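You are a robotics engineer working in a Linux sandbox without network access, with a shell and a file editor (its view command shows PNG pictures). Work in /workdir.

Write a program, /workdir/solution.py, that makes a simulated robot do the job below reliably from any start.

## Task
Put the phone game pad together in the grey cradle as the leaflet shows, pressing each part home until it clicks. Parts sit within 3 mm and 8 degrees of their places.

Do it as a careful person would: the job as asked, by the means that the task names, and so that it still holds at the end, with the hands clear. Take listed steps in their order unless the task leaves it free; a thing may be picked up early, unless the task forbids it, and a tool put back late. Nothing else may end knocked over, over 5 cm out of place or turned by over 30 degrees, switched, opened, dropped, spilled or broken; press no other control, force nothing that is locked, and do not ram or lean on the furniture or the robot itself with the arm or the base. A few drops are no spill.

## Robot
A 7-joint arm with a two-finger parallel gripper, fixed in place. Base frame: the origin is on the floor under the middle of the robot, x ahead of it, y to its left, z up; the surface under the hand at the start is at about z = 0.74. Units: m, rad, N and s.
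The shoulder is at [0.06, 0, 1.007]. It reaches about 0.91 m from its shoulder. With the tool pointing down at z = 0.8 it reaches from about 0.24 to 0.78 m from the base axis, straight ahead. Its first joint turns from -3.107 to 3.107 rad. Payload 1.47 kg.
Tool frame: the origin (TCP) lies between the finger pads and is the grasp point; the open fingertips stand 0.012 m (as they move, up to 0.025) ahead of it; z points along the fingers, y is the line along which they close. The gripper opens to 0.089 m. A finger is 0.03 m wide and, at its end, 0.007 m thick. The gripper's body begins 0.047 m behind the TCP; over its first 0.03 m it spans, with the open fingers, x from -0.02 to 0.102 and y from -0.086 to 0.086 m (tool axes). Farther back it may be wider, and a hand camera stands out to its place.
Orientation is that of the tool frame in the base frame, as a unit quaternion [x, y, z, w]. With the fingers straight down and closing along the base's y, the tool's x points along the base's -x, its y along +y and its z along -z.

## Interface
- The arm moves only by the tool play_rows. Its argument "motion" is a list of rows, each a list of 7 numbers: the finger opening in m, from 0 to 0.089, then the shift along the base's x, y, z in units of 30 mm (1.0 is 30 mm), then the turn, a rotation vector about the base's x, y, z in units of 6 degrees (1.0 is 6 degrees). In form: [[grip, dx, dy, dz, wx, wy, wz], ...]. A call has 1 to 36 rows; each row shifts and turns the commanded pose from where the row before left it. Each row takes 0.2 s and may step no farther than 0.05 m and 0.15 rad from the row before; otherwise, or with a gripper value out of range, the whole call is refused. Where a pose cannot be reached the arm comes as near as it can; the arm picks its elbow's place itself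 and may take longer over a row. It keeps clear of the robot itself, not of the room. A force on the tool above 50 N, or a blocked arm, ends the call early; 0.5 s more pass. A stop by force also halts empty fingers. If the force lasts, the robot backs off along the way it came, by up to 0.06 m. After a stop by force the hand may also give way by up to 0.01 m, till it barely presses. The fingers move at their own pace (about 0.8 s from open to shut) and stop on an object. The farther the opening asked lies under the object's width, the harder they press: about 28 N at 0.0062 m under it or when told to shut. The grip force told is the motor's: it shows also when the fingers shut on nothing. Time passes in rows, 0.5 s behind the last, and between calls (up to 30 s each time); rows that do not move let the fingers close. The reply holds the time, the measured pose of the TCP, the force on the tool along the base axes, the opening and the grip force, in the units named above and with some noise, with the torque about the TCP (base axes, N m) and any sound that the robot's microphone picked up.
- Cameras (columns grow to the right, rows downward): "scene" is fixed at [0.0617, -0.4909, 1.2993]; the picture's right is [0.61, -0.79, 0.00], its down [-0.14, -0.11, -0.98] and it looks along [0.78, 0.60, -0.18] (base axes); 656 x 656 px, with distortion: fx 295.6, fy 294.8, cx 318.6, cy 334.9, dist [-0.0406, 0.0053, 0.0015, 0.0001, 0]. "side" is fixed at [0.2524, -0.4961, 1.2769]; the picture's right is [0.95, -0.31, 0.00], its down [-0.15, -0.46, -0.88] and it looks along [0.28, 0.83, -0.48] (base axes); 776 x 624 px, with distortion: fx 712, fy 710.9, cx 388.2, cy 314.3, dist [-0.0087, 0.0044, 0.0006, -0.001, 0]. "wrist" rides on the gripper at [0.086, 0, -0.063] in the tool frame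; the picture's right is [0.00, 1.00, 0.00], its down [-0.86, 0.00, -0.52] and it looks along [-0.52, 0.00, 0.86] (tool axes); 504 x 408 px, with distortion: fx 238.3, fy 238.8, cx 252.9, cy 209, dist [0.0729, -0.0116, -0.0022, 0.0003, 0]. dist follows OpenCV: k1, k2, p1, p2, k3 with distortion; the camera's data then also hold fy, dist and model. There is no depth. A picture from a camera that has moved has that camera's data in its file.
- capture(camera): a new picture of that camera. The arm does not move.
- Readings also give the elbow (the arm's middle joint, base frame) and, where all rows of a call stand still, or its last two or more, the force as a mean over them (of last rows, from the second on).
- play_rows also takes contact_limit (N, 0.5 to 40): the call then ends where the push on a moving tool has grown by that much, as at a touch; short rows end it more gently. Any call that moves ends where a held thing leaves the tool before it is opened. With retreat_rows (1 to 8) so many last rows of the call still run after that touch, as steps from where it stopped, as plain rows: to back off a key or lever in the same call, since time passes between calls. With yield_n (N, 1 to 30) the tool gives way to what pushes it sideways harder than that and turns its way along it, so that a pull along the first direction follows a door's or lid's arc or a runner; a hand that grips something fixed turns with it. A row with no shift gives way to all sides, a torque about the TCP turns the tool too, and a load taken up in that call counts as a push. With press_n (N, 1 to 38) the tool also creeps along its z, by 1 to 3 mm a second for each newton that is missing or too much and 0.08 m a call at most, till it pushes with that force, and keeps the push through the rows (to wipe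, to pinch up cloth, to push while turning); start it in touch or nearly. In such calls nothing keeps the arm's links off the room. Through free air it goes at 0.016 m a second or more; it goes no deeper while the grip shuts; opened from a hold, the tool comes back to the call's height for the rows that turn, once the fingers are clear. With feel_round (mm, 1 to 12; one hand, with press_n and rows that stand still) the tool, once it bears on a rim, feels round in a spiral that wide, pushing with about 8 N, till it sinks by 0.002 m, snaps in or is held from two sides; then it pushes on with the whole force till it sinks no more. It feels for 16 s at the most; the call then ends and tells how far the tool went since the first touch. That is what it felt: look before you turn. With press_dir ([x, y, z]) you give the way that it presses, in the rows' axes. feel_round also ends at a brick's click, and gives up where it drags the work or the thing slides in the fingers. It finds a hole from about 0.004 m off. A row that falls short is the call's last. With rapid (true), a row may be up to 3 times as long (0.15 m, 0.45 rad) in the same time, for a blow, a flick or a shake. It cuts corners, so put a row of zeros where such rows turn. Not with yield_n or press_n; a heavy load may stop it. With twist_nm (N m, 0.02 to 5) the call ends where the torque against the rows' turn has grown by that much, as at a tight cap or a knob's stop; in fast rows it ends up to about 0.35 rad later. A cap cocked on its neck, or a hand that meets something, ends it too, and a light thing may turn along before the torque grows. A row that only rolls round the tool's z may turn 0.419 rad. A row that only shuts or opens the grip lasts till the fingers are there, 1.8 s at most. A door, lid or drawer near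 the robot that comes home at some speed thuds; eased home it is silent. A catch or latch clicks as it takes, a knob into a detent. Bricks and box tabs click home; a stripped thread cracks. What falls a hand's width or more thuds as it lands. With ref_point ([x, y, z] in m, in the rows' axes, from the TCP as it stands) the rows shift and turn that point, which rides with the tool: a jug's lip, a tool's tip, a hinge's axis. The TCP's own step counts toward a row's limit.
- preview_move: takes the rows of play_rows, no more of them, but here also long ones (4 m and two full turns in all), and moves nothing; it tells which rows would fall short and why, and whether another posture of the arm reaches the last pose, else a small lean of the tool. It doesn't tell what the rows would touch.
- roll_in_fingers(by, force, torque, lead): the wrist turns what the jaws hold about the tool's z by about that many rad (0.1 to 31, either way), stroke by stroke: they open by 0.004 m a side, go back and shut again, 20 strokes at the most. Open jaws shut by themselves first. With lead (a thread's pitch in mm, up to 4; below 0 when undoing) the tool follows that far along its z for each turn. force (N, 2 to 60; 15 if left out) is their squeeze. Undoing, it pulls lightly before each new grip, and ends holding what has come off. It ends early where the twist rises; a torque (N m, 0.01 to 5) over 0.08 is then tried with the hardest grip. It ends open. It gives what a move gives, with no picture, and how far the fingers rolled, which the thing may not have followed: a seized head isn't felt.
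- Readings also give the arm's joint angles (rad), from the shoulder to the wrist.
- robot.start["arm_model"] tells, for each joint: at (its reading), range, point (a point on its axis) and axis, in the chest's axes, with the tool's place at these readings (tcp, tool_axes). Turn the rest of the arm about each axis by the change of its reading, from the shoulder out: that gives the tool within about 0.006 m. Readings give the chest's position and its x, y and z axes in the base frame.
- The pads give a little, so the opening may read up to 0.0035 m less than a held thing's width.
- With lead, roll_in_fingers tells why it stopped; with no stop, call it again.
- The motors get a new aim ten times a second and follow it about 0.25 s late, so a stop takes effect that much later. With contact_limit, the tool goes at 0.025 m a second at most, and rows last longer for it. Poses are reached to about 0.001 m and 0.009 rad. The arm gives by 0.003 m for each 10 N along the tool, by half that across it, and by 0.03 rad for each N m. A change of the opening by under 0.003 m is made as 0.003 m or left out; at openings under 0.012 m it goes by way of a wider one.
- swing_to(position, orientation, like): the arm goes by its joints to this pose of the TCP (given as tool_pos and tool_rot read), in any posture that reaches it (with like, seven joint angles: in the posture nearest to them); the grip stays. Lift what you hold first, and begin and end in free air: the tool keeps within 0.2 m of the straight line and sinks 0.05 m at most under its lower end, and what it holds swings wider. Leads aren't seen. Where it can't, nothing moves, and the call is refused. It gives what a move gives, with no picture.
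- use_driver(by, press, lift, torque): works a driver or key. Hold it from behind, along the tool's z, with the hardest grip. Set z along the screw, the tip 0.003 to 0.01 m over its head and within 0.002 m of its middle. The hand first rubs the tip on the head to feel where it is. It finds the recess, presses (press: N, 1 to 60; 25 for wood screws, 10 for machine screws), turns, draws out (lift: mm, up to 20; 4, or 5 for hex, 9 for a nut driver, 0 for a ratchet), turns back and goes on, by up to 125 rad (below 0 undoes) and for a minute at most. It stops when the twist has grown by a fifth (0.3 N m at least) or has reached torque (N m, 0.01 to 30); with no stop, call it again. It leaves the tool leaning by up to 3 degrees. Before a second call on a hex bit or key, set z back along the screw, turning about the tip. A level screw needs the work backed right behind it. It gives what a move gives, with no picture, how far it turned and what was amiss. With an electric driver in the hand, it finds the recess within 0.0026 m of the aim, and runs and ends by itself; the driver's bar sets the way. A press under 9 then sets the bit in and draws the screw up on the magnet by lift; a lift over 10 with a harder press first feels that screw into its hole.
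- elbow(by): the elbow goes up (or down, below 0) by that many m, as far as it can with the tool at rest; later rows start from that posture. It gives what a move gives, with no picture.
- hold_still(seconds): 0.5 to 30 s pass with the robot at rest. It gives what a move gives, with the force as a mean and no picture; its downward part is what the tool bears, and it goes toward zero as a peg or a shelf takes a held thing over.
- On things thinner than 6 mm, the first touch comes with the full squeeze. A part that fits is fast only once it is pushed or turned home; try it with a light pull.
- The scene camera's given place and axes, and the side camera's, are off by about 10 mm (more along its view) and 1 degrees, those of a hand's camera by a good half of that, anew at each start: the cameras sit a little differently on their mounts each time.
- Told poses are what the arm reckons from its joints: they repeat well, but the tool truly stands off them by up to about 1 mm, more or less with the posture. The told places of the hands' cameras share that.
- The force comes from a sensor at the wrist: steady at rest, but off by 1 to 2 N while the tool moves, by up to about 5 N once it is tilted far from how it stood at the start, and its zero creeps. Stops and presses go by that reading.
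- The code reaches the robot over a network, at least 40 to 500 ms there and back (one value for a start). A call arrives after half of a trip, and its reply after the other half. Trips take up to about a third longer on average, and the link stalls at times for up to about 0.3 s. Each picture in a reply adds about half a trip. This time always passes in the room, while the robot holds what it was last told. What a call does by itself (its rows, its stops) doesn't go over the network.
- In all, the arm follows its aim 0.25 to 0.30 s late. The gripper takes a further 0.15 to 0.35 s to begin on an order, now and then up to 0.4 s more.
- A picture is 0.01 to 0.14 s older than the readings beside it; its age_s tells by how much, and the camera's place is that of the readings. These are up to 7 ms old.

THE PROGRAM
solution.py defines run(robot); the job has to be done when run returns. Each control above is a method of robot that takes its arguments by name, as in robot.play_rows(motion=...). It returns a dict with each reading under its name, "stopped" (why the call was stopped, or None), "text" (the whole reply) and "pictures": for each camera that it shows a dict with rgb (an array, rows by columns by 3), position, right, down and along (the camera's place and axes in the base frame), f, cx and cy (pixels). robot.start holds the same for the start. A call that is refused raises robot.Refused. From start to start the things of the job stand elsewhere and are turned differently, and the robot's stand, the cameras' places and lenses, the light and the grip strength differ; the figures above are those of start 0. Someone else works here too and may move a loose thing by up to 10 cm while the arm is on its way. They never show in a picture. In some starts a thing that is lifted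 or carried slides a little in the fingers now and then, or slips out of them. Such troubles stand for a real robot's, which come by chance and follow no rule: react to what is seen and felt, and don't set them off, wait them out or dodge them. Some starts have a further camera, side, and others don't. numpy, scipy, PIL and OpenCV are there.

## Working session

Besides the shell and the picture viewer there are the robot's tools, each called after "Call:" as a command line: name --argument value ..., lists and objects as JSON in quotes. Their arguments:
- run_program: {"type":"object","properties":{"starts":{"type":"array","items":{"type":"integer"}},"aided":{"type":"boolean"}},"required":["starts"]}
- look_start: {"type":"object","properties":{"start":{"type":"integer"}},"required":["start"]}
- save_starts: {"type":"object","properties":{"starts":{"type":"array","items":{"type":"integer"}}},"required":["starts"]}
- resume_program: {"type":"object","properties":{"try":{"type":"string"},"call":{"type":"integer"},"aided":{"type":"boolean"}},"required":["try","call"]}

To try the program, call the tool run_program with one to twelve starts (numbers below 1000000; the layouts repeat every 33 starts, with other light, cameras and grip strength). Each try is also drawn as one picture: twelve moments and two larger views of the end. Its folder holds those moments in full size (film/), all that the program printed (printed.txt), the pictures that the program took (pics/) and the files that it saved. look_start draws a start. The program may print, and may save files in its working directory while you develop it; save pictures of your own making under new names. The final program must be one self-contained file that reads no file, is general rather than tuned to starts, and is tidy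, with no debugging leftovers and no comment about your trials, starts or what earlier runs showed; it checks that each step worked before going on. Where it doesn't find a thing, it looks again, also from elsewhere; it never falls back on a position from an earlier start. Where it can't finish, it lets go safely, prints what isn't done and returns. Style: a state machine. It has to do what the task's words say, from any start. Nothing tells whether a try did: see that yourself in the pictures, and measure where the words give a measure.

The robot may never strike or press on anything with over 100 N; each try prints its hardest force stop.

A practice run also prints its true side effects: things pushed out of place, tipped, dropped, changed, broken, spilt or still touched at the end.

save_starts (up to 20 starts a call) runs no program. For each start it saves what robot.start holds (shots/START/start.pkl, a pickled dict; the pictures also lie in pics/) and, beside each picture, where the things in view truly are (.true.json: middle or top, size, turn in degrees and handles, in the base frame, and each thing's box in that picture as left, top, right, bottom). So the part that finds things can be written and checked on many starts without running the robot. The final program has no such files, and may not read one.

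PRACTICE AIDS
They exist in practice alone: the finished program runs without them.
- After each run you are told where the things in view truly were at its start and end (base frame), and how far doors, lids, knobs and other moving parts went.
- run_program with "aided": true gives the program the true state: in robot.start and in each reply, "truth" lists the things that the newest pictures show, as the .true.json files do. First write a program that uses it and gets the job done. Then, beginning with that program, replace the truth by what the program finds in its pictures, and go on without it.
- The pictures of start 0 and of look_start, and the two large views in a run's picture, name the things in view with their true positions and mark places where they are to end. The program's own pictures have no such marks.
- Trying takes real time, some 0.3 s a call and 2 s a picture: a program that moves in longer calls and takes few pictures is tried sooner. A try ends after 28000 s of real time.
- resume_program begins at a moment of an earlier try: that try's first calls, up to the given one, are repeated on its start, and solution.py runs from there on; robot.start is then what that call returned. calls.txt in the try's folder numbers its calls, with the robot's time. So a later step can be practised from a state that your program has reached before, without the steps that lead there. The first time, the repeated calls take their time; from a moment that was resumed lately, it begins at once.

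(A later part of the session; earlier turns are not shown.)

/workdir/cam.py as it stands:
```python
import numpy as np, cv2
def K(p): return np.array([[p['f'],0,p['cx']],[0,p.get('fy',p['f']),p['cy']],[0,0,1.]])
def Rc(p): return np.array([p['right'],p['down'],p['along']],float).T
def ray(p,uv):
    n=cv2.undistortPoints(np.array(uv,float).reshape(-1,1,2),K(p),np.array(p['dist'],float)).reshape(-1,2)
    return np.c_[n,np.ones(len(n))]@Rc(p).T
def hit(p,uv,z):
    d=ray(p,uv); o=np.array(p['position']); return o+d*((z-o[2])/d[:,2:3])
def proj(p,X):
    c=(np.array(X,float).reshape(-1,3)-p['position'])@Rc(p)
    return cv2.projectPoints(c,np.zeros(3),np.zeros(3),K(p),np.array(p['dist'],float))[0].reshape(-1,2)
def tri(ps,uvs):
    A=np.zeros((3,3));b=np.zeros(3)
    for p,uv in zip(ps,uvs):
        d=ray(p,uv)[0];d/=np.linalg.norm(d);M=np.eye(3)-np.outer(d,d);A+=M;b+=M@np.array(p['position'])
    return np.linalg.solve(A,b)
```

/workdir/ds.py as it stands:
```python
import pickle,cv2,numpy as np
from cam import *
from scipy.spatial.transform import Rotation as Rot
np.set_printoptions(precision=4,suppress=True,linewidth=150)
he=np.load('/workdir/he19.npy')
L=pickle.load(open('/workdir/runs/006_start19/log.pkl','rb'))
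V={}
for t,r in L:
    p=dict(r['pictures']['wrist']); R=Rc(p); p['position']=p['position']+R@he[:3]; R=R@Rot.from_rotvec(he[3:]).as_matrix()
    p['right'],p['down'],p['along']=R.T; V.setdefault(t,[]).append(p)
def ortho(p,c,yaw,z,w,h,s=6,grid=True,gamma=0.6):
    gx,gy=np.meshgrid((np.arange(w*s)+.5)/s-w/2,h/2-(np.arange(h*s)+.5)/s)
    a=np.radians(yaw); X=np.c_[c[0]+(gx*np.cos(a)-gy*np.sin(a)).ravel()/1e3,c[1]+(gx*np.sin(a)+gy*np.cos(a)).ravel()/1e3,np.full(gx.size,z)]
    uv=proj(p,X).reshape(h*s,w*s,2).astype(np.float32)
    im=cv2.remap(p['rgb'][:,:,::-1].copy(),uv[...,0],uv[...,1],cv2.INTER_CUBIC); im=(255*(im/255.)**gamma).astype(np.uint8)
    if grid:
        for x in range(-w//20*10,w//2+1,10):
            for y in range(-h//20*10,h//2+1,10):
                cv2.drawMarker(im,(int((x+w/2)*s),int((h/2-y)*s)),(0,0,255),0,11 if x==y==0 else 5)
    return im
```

View /workdir/v/a.png

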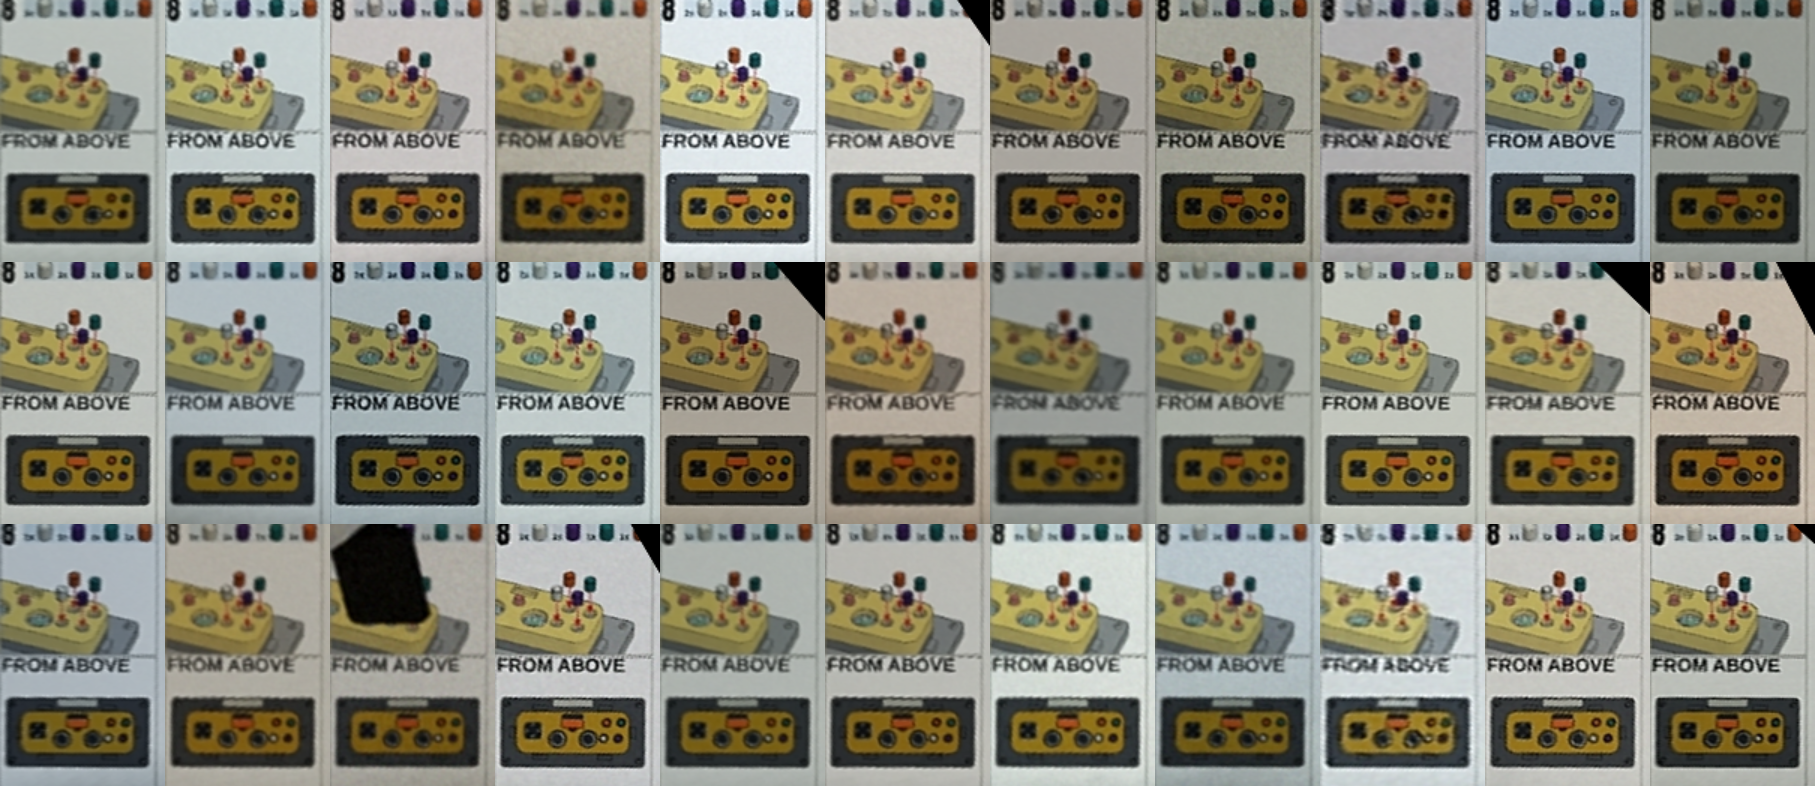

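```bash
mkdir -p /workdir/src; cd /workdir
cat > src/a_geometry.py <<'E'
"""Assembles the phone game pad in its cradle, in the order of the leaflet.

Every part has a small solid model. The hand camera is calibrated on the cradle, parts are
found by colour and placed by fitting their model's edges to the pictures, grasps are chosen
against a model of the bench, and a state machine picks, seats and checks one part at a time.
Models and seats are given in mm; everything else is in m, rad and N.
"""
import itertools
from collections import namedtuple
from enum import Enum, auto

import cv2
import numpy as np
from scipy.spatial.transform import Rotation

MM = 1e-3
DEG = np.pi / 180
UP = np.array([0.0, 0.0, 1.0])


# ---------------------------------------------------------------- poses (4 x 4 matrices)

def pose(position=(0, 0, 0), rotation=None):
    T = np.eye(4)
    T[:3, 3] = position
    if rotation is not None:
        T[:3, :3] = rotation
    return T


def shift(x=0.0, y=0.0, z=0.0):
    return pose((x, y, z))


def turn(x=0.0, y=0.0, z=0.0):
    return pose(rotation=cv2.Rodrigues(np.array([x, y, z], float))[0])


def nudge(step):
    """The pose of a shift and a rotation vector."""
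    return shift(*step[:3]) @ turn(*step[3:6])


def inverse(T):
    return pose(-T[:3, 3] @ T[:3, :3], T[:3, :3].T)


def apply(T, points):
    return np.asarray(points) @ T[:3, :3].T + T[:3, 3]


def rotation_between(A, B):
    """The rotation vector, in base axes, that turns pose A into pose B."""
    return Rotation.from_matrix(B[:3, :3] @ A[:3, :3].T).as_rotvec()


def distance(A, B):
    return float(np.linalg.norm(A[:3, 3] - B[:3, 3]))


def yaw_of(T):
    return float(np.arctan2(T[1, 0], T[0, 0]))


def tilt_of(T):
    return float(np.arccos(np.clip(T[2, 2], -1, 1)))


def wrap(angle, period=2 * np.pi):
    return (angle + period / 2) % period - period / 2


def unit(v):
    return v / np.maximum(np.linalg.norm(v, axis=-1, keepdims=True), 1e-12)


def solve(residuals, sigma, scale=0.5, rounds=4):
    """Robust least squares for parameters with the given prior spread round zero."""
    sigma = np.asarray(sigma, float)
    x = np.zeros(len(sigma))
    for _ in range(rounds):
        r, weight = residuals(x)
        J = np.stack([(residuals(x + 1e-5 * e)[0] - r) / 1e-5 for e in np.eye(len(x))], 1)
        weight = weight / (1 + (r / scale) ** 2) / scale ** 2
        H = J.T @ (J * weight[:, None]) + np.diag(sigma ** -2.0)
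        x = x - np.linalg.solve(H, J.T @ (r * weight) + x / sigma ** 2)
    return x


# ---------------------------------------------------------------- solid models

class Block:
    """An upright convex piece, in mm: a disc (size is one number) or a rounded box.

    It may taper to the size `top`. A `cut` block is taken out of the blocks listed before it.
    """

    def __init__(self, size, z, paint, at=(0, 0), corner=0, top=None, cut=False):
        self.paint, self.cut = paint, cut
        rims = [np.c_[self.outline(s, corner) + at, np.full(len(self.outline(s, corner)), h)] * MM
                for s, h in ((size, z[0]), (size if top is None else top, z[1]))]
        self.vertices = np.vstack(rims)
        sides = unit(np.cross(np.roll(rims[0], -1, 0) - rims[0], rims[1] - rims[0]))
        self.normals = np.vstack([sides, UP, -UP])
        self.offsets = np.r_[np.sum(sides * rims[0], 1), z[1] * MM, -z[0] * MM]

    @staticmethod
    def outline(size, corner):
        if np.isscalar(size):
            a = np.arange(16) * np.pi / 8
            return np.c_[np.cos(a), np.sin(a)] * size * 0.506
        points = []
        for k, signs in enumerate([(1, 1), (-1, 1), (-1, -1), (1, -1)]):
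            for a in (k + np.linspace(0, 1, 4 if corner else 1)) * np.pi / 2:
                points.append((np.array(size) / 2 - corner) * signs
                              + corner * np.array([np.cos(a), np.sin(a)]))
        return np.array(points)


class Solid:
    """A body made of blocks, with ray casting and the edges that a camera can see."""

    def __init__(self, *blocks, spacing=2.0):
        self.blocks = blocks
        self.vertices = np.vstack([b.vertices for b in blocks])
        self.normals = np.vstack([b.normals for b in blocks])
        self.offsets = np.concatenate([b.offsets for b in blocks])
        self.first = np.cumsum([0] + [len(b.offsets) for b in blocks])[:-1]
        self.filled = np.array([not b.cut for b in blocks])
        self.paints = np.array([b.paint for b in blocks] + [""])
        self.hull = np.vstack([b.vertices for b in blocks if not b.cut])
        self.low, self.high = self.hull.min(0), self.hull.max(0)
        self.centre = (self.low + self.high) / 2
        self.radius = float(np.linalg.norm(self.hull - self.centre, axis=1).max())
        self.marks = self._mark_edges(spacing * MM)

    def _mark_edges(self, spacing):
        """Rows of (vertex, vertex, fraction, face, face); the faces flank an upright edge."""
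        marks, base = [], 0
        for block, face in zip(self.blocks, self.first):
            n = len(block.vertices) // 2
            for rim in (0, n):
                ring = block.vertices[rim:rim + n]
                run = np.r_[0, np.cumsum(np.linalg.norm(np.roll(ring, -1, 0) - ring, axis=1))]
                count = max(8, round(run[-1] / spacing))
                for u in np.interp((np.arange(count) + 0.4) / count * run[-1], run, range(n + 1)):
                    marks.append((base + rim + int(u), base + rim + (int(u) + 1) % n, u % 1, 0, 0))
            count = round((block.vertices[n, 2] - block.vertices[0, 2]) / spacing)
            for k, step in itertools.product(range(n), range(count)):
                marks.append((base + k, base + n + k, (step + 0.5) / count,
                              face + k, face + (k - 1) % n))
            base += 2 * n
        marks = np.array(marks)
        points = self.mark_points(marks)[0]
        around = np.array(list(itertools.product((-1, 1), repeat=3))) * 0.04 * MM
        return marks[np.any([self.contains(points + d) for d in around], 0)]

    def mark_points(self, marks):
        a, b = self.vertices[marks[:, 0].astype(int)], self.vertices[marks[:, 1].astype(int)]
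        return a + (b - a) * marks[:, 2:3], unit(b - a)

    def _last_block(self, within):
        return within.shape[-1] - 1 - np.argmax(within[..., ::-1], -1)

    def contains(self, points):
        within = np.maximum.reduceat(points @ self.normals.T - self.offsets, self.first, 1) < 0
        return within.any(1) & self.filled[self._last_block(within)]

    def cast(self, eye, rays):
        """For each ray from the eye: the distance to the body (inf for a miss) and the block."""
        slope = (rays @ self.normals.T).astype(np.float32)
        slope[np.abs(slope) < 1e-9] = 1e-9
        t = (self.offsets - self.normals @ eye).astype(np.float32) / slope
        enter = np.maximum.reduceat(np.where(slope < 0, t, -np.inf), self.first, 1)
        leave = np.minimum.reduceat(np.where(slope > 0, t, np.inf), self.first, 1)
        hits = np.where(self.filled, enter, leave) + 5e-6
        within = (hits[:, :, None] > enter[:, None]) & (hits[:, :, None] < leave[:, None])
        block = self._last_block(within)
        hits[~(within.any(2) & self.filled[block] & (enter < leave) & (hits > 0))] = np.inf
        rows, nearest = np.arange(len(rays)), hits.argmin(1)
        depth = hits[rows, nearest]
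        return depth, np.where(np.isfinite(depth), block[rows, nearest], -1)

    def edges(self, eye, pixel):
        """The edge marks seen from the eye, with the paints either side and if that is a top."""
        facing = self.normals @ eye > self.offsets
        a, b = self.marks[:, 3].astype(int), self.marks[:, 4].astype(int)
        marks = self.marks[(a == b) | (facing[a] != facing[b])]
        points, tangents = self.mark_points(marks)
        ranges = np.linalg.norm(points - eye, axis=1)
        rays = unit(points - eye)
        seen = (self.cast(eye, rays)[0] > ranges - 0.4 * MM) \
            & (np.abs(np.sum(rays * tangents, 1)) < 0.95)
        marks, points, tangents, ranges, rays = (v[seen] for v in (marks, points, tangents, ranges, rays))
        across = unit(np.cross(rays, tangents))
        sides = []
        for sign in (-1, 1):
            beside = unit(rays + sign * pixel * across)
            depth, block = self.cast(eye, beside)
            reach = np.minimum(depth, 10.0)
            level = np.abs(eye[2] + beside[:, 2] * reach - points[:, 2]) < 0.12 * MM
            sides.append((self.paints[block], level, reach - ranges))
        (paint_a, level_a, gap_a), (paint_b, level_b, gap_b) = sides
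        differ = (paint_a != paint_b) | (level_a != level_b) | (np.abs(gap_a - gap_b) > 3 * MM)
        keep = differ & (np.minimum(np.abs(gap_a), np.abs(gap_b)) < 2.5 * MM)
        return Edges(marks[keep], points[keep], tangents[keep], across[keep],
                     np.stack([paint_a, paint_b], 1)[keep], np.stack([level_a, level_b], 1)[keep])


Edges = namedtuple("Edges", "marks points tangents across paints level")
E
cat > geo.py <<'E'
"""dev: fit the geometry parameters of a model to dataset views"""
exec(open('/workdir/src/a_geometry.py').read())
from ds import V
import cam as C
from scipy.ndimage import map_coordinates
def camT(p): return pose(p['position'],C.Rc(p))
def match(m,T,p,R,thr=6):
    eye=apply(inverse(T),p['position']); e=m.edges(eye,0.8/238)
    if not len(e.points): return None
    W=apply(T,e.points); ok=((W-p['position'])@p['along']>0.04)
    uv=C.proj(p,W); t=unit(C.proj(p,apply(T,e.points+1e-4*e.tangents))-uv); n=np.c_[-t[:,1],t[:,0]]
    ok&=(uv[:,0]>8)&(uv[:,0]<495)&(uv[:,1]>8)&((uv[:,1]<248)|((abs(uv[:,0]-252)<85)&(uv[:,1]<380)))
    s=np.arange(-R-1.5,R+1.6,0.25)
    g=uv[:,None,None]+s[None,:,None,None]*n[:,None,None]+np.array([-1,0,1])[None,None,:,None]*t[:,None,None]
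    P=np.stack([map_coordinates(p['rgb'][...,c].astype(float),[g[...,1],g[...,0]],order=3) for c in range(3)],-1).mean(2)
    D=np.linalg.norm(P[:,6:]-P[:,:-6],axis=2); s=s[3:-3]
    pk=(D[:,1:-1]>D[:,:-2])&(D[:,1:-1]>=D[:,2:]); sc=np.where(pk,D[:,1:-1]*np.exp(-0.5*(s[1:-1]/R*1.3)**2),0); k=sc.argmax(1)+1; i=np.arange(len(k))
    a,b,c=D[i,k-1],D[i,k],D[i,k+1]; off=s[k]+0.125*(a-c)/np.minimum(a-2*b+c,-1e-9)
    ok&=sc.max(1)>thr
    return e.marks[ok],(uv+off[:,None]*n)[ok],n[ok],np.minimum(1,b/40)[ok],uv[ok],off[ok]
def geofit(make,par,T,views,sig=1.0,Rs=(3,2,1.5,1.5),psig=(3e-3,3e-3,1e-5,1e-5,1e-5,0.05),fixed=()):
    keys=[k for k in par if k not in fixed]; par=dict(par); dv=np.zeros((len(views),3))
    for R in Rs:
        m=make(**par); M=[match(m,shift(*d)@T,p,R) for p,d in zip(views,dv)]
        base=[m.mark_points(x[0])[0] for x in M]
        dP=[]
        for k in keys:
            m2=make(**{**par,k:par[k]+0.01}); dP.append([(m2.mark_points(x[0])[0]-b)/0.01 for x,b in zip(M,base)])
        def res(x):
            r=[];w=[]
            for j,(p,mm) in enumerate(zip(views,M)):
                if not len(mm[0]): continue
                pts=base[j]+sum(x[6+i]*dP[i][j] for i in range(len(keys)))
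                d=x[6+len(keys)+3*j:][:3]
                r.append(np.sum((C.proj(p,apply(shift(*d)@T@nudge(x),pts))-mm[1])*mm[2],1)); w.append(mm[3])
            return np.concatenate(r),np.concatenate(w)
        x=solve(res,list(psig)+[sig]*len(keys)+[0.06e-3]*(3*len(views)),scale=0.4)
        T=T@nudge(x); dv=x[6+len(keys):].reshape(-1,3)
        for i,k in enumerate(keys): par[k]+=x[6+i]
    r,w=res(x); print({k:round(float(v),2) for k,v in par.items()},'pos',T[:3,3].round(4),'yaw',round(yaw_of(T)/DEG,2),'med',np.median(abs(r)).round(2),'dv',np.abs(dv).max().round(5))
    return make(**par),T,dv
def draw(m,T,p,size=(600,400)):
    e=m.edges(apply(inverse(T),p['position']),0.8/238); uv=C.proj(p,apply(T,e.points))
    lo=uv.min(0)-6; hi=uv.max(0)+6; s=min(size[0]/(hi-lo)[0],size[1]/(hi-lo)[1])
    A=np.array([[-s,0,hi[0]*s],[0,-s,hi[1]*s]]); im=cv2.warpAffine((255*(p['rgb'][:,:,::-1]/255.)**0.55).astype(np.uint8),A,size,flags=cv2.INTER_CUBIC)
    for q in uv@A[:,:2].T+A[:,2]: cv2.circle(im,(int(q[0]*8),int(q[1]*8)),9,(255,0,255),-1,cv2.LINE_AA,3)
    return im
E
cat > g1.py <<'E'
from geo import *
B=Block
def cradle(w,h,t,cr,sx,sy,sd,sh,lw,lh,ly,bx,by,bl,bw,bh,ex,el,ch):
    bl_=[B((w,h),(0,t),'grey',corner=cr),B((lw,lh),(t,t+.1),'white',at=(0,ly))]
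    for a in(-1,1):
        for b in(-1,1):
            bl_+=[B(sd,(t,t+sh),'steel',at=(a*sx,b*sy)),B((bl,bw),(t,t+bh),'grey',at=(a*bx,b*by))]
        bl_+=[B((bw,el),(t,t+bh),'grey',at=(a*ex,0))]
    return Solid(*bl_,spacing=3)
m,T,dv=geofit(cradle,dict(w=194,h=94,t=12,cr=6,sx=89.5,sy=39,sd=7,sh=0.8,lw=56,lh=11.2,ly=40,bx=43,by=33,bl=20,bw=7,bh=7,ex=81,el=16,ch=1),shift(0.55,-0.079,0.74)@turn(z=-90*DEG),V['cradle'])
a=[draw(m,T,p) for p in V['cradle'][:3]]
def board(w,h,t,cr,sx,sy,so,si,sh,hx,hy,hd,ax,ay,b1x,b1y,b2x,b2y,b3x,b3y,b4x,b4y,rx,ry,pd,cy,cw,chh):
    b=[B((w,h),(0,t),'blue',corner=cr),B((cw,cw),(t,t+chh),'black',at=(0,cy))]
    for a in(-1,1): b+=[B((so,so),(t,t+sh),'white',at=(a*sx,sy)),B((si,si),(t,t+9),'white',at=(a*sx,sy),cut=True),B(hd,(t,t+.05),'black',at=(a*hx,hy))]
    for q in((ax,ay),(b1x,b1y),(b2x,b2y),(b3x,b3y),(b4x,b4y),(rx,ry)): b.append(B(pd,(t,t+.1),'gold',at=q))
    return Solid(*b)
m,T,dv=geofit(board,dict(w=128,h=42,t=1.6,cr=7,sx=21,sy=-9,so=21,si=15.6,sh=3,hx=38,hy=11,hd=4,ax=-54,ay=4,b1x=46,b1y=13,b2x=56,b2y=11,b3x=42,b3y=-8,b4x=58,b4y=-8,rx=0,ry=2,pd=6.4,cy=12,cw=10,chh=1),shift(0.699,0.106,0.752)@turn(z=-87*DEG),V['board'])
a+=[draw(m,T,p) for p in V['board'][:3]]
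def cover(w,h,t,cr,sx,sy,sd,kx,ky,kw,kd,b1x,b1y,b2x,b2y,b3x,b3y,b4x,b4y,ry,rd,bd,bdep,cy,cw,ch,cd,th):
    b=[B((w,h),(0,t),'yellow',corner=cr),B((w-5,h-5),(-1,t-th),'yellow',cut=True,corner=8),B((kw,kw),(t-kd,t),'',at=(kx,ky),cut=True),B((cw,ch),(t-cd,t),'',at=(0,cy),cut=True),B(rd,(t-bdep,t),'',at=(0,ry),cut=True)]
    for a in(-1,1): b+=[B(sd,(0,t),'',at=(a*sx,sy),cut=True)]
    for q in((b1x,b1y),(b2x,b2y),(b3x,b3y),(b4x,b4y)): b.append(B(bd,(t-bdep,t),'',at=q,cut=True))
    return Solid(*b)
m,T,dv=geofit(cover,dict(w=154,h=58,t=18,cr=12,sx=21,sy=-9,sd=22,kx=-53,ky=2,kw=11,kd=4,b1x=46,b1y=14,b2x=66,b2y=14,b3x=42,b3y=-8,b4x=62,b4y=-8,ry=7,rd=9,bd=10,bdep=4,cy=21,cw=23,ch=7,cd=4,th=5),shift(0.7,-0.257,0.744)@turn(z=-88*DEG),V['cover'])
a+=[draw(m,T,p) for p in V['cover'][:3]]
def shell(w,h,t,cr,lw,lh,lt,iw,ih,fl,cw,ch,pk,mx,mw,mh,px,py,qy,pd,ph,nd,nh):
    b=[B((w,h),(0,t),'black',corner=cr),B((lw,lh),(t,lt),'black',corner=cr-2),B((iw,ih),(fl,lt),'',corner=cr-4,cut=True),B((cw,ch),(pk,fl),'',cut=True)]
    for a in(-1,1): b+=[B((mw,mh),(pk,fl),'',at=(a*mx,0),cut=True),B(pd,(fl,ph),'black',at=(a*px,py)),B(pd,(fl,ph),'black',at=(a*px,qy)),B(nd,(ph,nh),'steel',at=(a*px,py))]
    return Solid(*b)
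m,T,dv=geofit(shell,dict(w=154,h=58,t=11,cr=12,lw=150,lh=54,lt=13,iw=146,ih=50,fl=5,cw=51,ch=33,pk=2,mx=52,mw=15,mh=25,px=38,py=12,qy=-12,pd=7,ph=13,nd=4,nh=18),shift(0.6995,-0.069,0.744)@turn(z=-92*DEG),V['shell'])
a+=[draw(m,T,p) for p in V['shell'][:3]]
cv2.imwrite('v/a.png',np.vstack([np.hstack(a[i:i+3]) for i in range(0,len(a),3)]))
E
time python3 g1.py
```

```text
{'w': 195.71, 'h': 95.84, 't': 11.63, 'cr': 5.91, 'sx': 89.36, 'sy': 38.96, 'sd': 6.4, 'sh': 0.79, 'lw': 56.07, 'lh': 11.27, 'ly': 40.98, 'bx': 43.9, 'by': 33.32, 'bl': 19.94, 'bw': 8.12, 'bh': 8.07, 'ex': 81.35, 'el': 15.96, 'ch': 1.0} pos [ 0.5493 -0.0791  0.74  ] yaw -89.91 med 0.21 dv 0.00024
{'w': 127.74, 'h': 42.1, 't': 1.37, 'cr': 7.86, 'sx': 20.95, 'sy': -8.97, 'so': 20.68, 'si': 15.73, 'sh': 3.0, 'hx': 37.87, 'hy': 10.92, 'hd': 3.82, 'ax': -53.85, 'ay': 4.0, 'b1x': 45.85, 'b1y': 12.96, 'b2x': 55.82, 'b2y': 10.97, 'b3x': 41.88, 'b3y': -7.97, 'b4x': 57.77, 'b4y': -7.93, 'rx': 0.03, 'ry': 2.01, 'pd': 6.18, 'cy': 11.98, 'cw': 10.13, 'chh': 0.28} pos [0.6988 0.1059 0.752 ] yaw -86.86 med 0.18 dv 0.00034
{'w': 153.66, 'h': 58.13, 't': 17.43, 'cr': 12.34, 'sx': 20.91, 'sy': -9.17, 'sd': 22.61, 'kx': -53.17, 'ky': 1.62, 'kw': 12.39, 'kd': 4.14, 'b1x': 45.78, 'b1y': 13.87, 'b2x': 65.67, 'b2y': 13.86, 'b3x': 41.89, 'b3y': -8.17, 'b4x': 61.67, 'b4y': -8.04, 'ry': 6.94, 'rd': 9.33, 'bd': 10.33, 'bdep': 0.8, 'cy': 20.86, 'cw': 22.62, 'ch': 7.72, 'cd': 0.9, 'th': 5.0} pos [ 0.6997 -0.2568  0.744 ] yaw -87.91 med 0.31 dv 0.00023
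{'w': 153.67, 'h': 58.03, 't': 11.46, 'cr': 12.52, 'lw': 149.6, 'lh': 53.37, 'lt': 12.91, 'iw': 146.83, 'ih': 49.94, 'fl': 4.36, 'cw': 50.75, 'ch': 32.49, 'pk': 4.0, 'mx': 52.76, 'mw': 14.94, 'mh': 24.49, 'px': 37.96, 'py': 10.91, 'qy': -13.01, 'pd': 6.91, 'ph': 14.27, 'nd': 3.88, 'nh': 17.28} pos [ 0.6993 -0.0689  0.744 ] yaw -91.86 med 0.3 dv 0.00026
real	0m13.035s
user	0m21.945s
sys	0m0.236s
```

View /workdir/v/a.png

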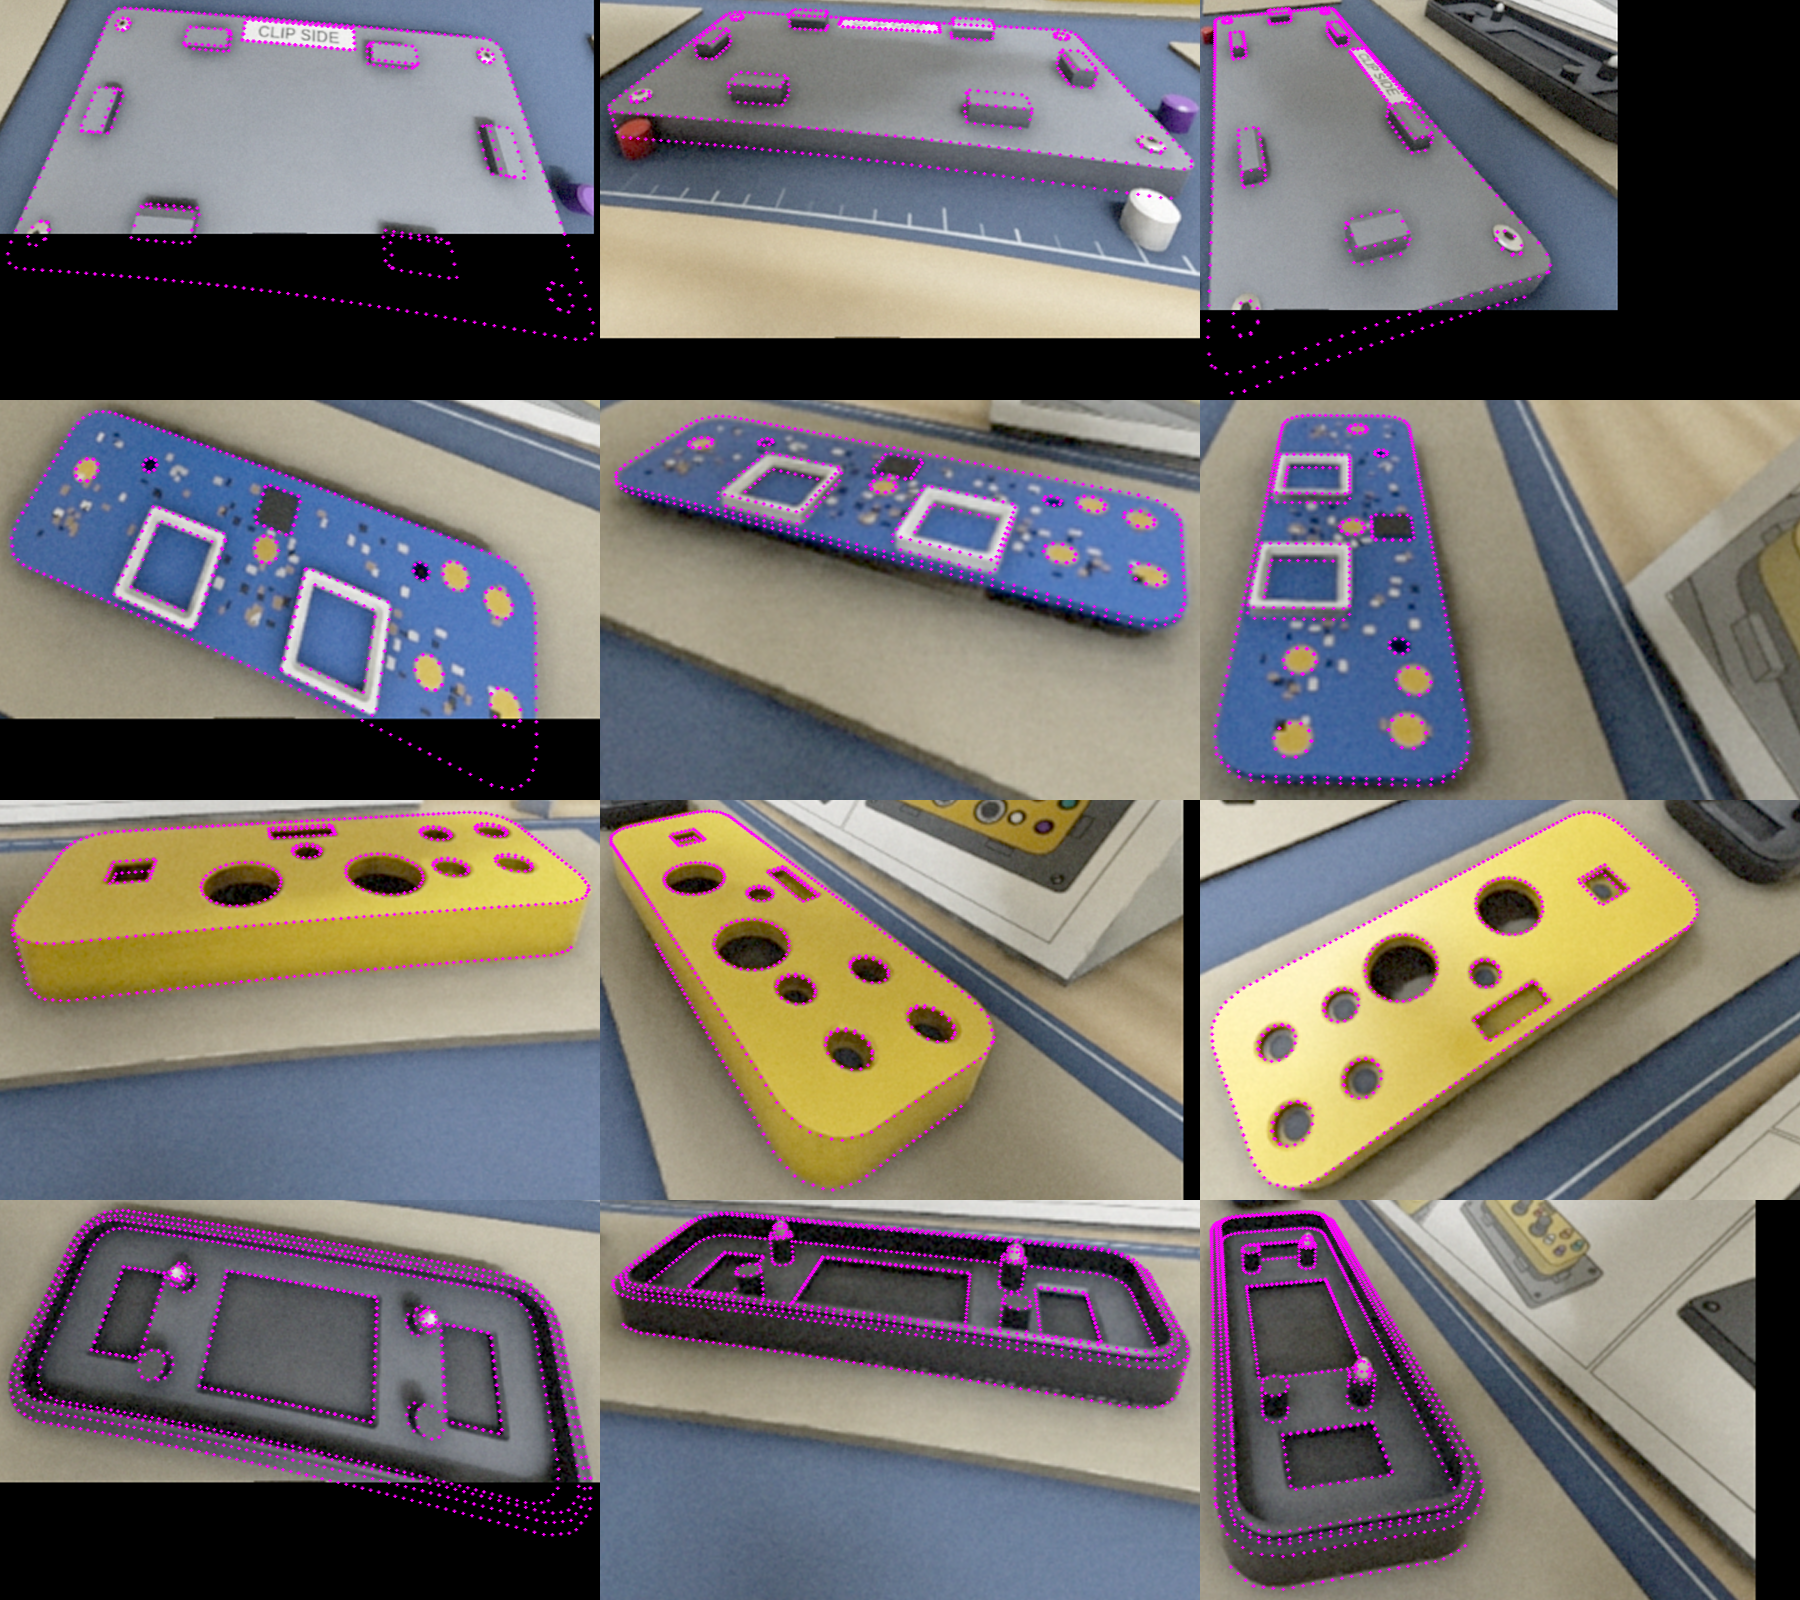

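```bash
cd /workdir; cat > g2.py <<'E'
from geo import *
B=Block; a=[]
def go(make,par,T,views,**k):
    m,T,dv=geofit(make,par,T,views,**k); a.append(np.hstack([draw(m,shift(*d)@T,p,(300,220)) for p,d in list(zip(views,dv))[:5]]+[np.zeros((220,300,3),np.uint8)]*(5-len(views)))); return T
def stick(w,h,g,pd,ph): return Solid(B((w,w),(0,h),'white'),B((g,g),(h,h+.1),'green'),B(pd,(h,ph),'white'),spacing=1.2)
go(stick,dict(w=15,h=10,g=11,pd=4,ph=16.5),shift(0.39,-0.363,0.74)@turn(z=165*DEG),V['stick'])
def key(w,z0,h,cr,dd,dr,s): return Solid(B((s,s),(0,z0),'black'),B((w,w),(z0,h),'black',corner=cr),*[B(dd,(h,h+.1),'grey',at=q) for q in((dr,0),(-dr,0),(0,dr),(0,-dr))],spacing=1.2)
go(key,dict(w=24,z0=6,h=12.5,cr=5,dd=4.5,dr=8,s=11),shift(0.616,0.155,0.744)@turn(z=60*DEG),V['key'],fixed=('s',))
def cap(d0,h0,h1,dn,h2,h3,dt,h4): return Solid(B(d0,(0,h0),'black'),B(d0,(h0,h1),'black',top=dn),B(dn,(h1,h2),'black'),B(dn,(h2,h3),'black',top=dt),B(dt,(h3,h4),'black'),spacing=1.2)
go(cap,dict(d0=19.5,h0=2,h1=7,dn=10,h2=11.5,h3=14.5,dt=19,h4=19),shift(0.45,-0.118,0.74),V['cap'][1:]+V['red'][3:4],psig=(3e-3,3e-3,1e-5,1e-5,1e-5,1e-5))
def motor(w,l,h,cr,ww,wl,gy,gw,gl): return Solid(B((w,l),(0,h),'black',corner=cr),B((ww,wl),(h,h+.1),'white'),*[B((gw,gl),(h,h+.1),'gold',at=(0,s*gy)) for s in(-1,1)],spacing=1.2)
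go(motor,dict(w=14,l=24,h=10.8,cr=1.5,ww=10,wl=12,gy=9,gw=10,gl=3.5),shift(0.539,-0.249,0.744)@turn(z=-165*DEG),V['motor'])
def btn(d0,d1,h0,h,dt,h1): return Solid(B(d0,(0,h0),'red'),B(d1,(h0,h1),'red'),B(d1,(h1,h),'red',top=dt),spacing=1.0)
go(btn,dict(d0=8.5,d1=9,h0=4,h=11,dt=8.4,h1=10.5),shift(0.496,0.001,0.74),V['red'],psig=(3e-3,3e-3,1e-5,1e-5,1e-5,1e-5),fixed=('h0','h1'))
go(btn,dict(d0=9.5,d1=10,h0=4,h=12,dt=9.4,h1=11.5),shift(0.488,-0.158,0.74),V['cap'],psig=(3e-3,3e-3,1e-5,1e-5,1e-5,1e-5),fixed=('h0','h1'))
def cell(w,l,h,g): return Solid(B((w,l),(0,h),'steel'),*[B((g,l),(h,h+.1),'gold',at=(s*(w-g)/2,0)) for s in(-1,1)])
Tc=go(cell,dict(w=50,l=32,h=7.5,g=6),shift(0.578,-0.367,0.752)@turn(z=-87*DEG),V['holder'])
def holder(w,l,h,cr,sw,sl): return Solid(B((w,l),(0,h),'card',corner=cr),B((sw,sl),(0,h),'',cut=True))
Th=go(holder,dict(w=40,l=18,h=14,cr=2,sw=28,sl=7),shift(0.522,-0.376,0.744)@turn(z=-87*DEG),V['holder'],Rs=(8,6,4,3,2,1.5),psig=(8e-3,8e-3,1e-5,1e-5,1e-5,.05))
print((inverse(Tc)@Th)[:3,3])
cv2.imwrite('v/a.png',np.vstack(a))
from ds import ortho
cv2.imwrite('v/b.png',np.vstack([ortho(V['clip'][0],(0.365,-0.2),-120,0.756,130,60,8),ortho(V['clip'][3],(0.365,-0.2),-120,0.756,130,60,8)]))
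E
python3 g2.py
```

```text
{'w': 14.74, 'h': 9.81, 'g': 10.77, 'pd': 4.14, 'ph': 15.36} pos [ 0.3897 -0.3622  0.74  ] yaw 165.47 med 0.17 dv 0.00014
{'w': 23.76, 'z0': 5.56, 'h': 12.67, 'cr': 4.75, 'dd': 4.46, 'dr': 7.98, 's': 11.0} pos [0.6149 0.1556 0.744 ] yaw 60.06 med 0.16 dv 0.00014
{'d0': 19.85, 'h0': 1.93, 'h1': 8.95, 'dn': 10.0, 'h2': 11.53, 'h3': 13.93, 'dt': 18.77, 'h4': 17.77} pos [ 0.4493 -0.118   0.74  ] yaw -0.0 med 0.2 dv 0.0001
{'w': 13.63, 'l': 23.65, 'h': 10.55, 'cr': 1.47, 'ww': 8.89, 'wl': 11.88, 'gy': 8.99, 'gw': 8.77, 'gl': 3.3} pos [ 0.5389 -0.2483  0.744 ] yaw -164.87 med 0.11 dv 0.00015
{'d0': 7.41, 'd1': 8.72, 'h0': 4.0, 'h': 11.0, 'dt': 8.41, 'h1': 10.5} pos [0.495  0.0011 0.74  ] yaw 0.0 med 0.36 dv 0.00013
{'d0': 8.94, 'd1': 10.2, 'h0': 4.0, 'h': 11.26, 'dt': 10.27, 'h1': 11.5} pos [ 0.4872 -0.1578  0.74  ] yaw -0.0 med 0.16 dv 0.00016
{'w': 49.96, 'l': 31.99, 'h': 6.71, 'g': 6.43} pos [ 0.578  -0.3665  0.752 ] yaw -86.58 med 0.21 dv 0.00022
{'w': 40.64, 'l': 17.57, 'h': 12.81, 'cr': 3.2, 'sw': 30.33, 'sl': 5.26} pos [ 0.5224 -0.3766  0.744 ] yaw -90.64 med 0.32 dv 0.0001
[ 0.0067 -0.0561 -0.008 ]
```

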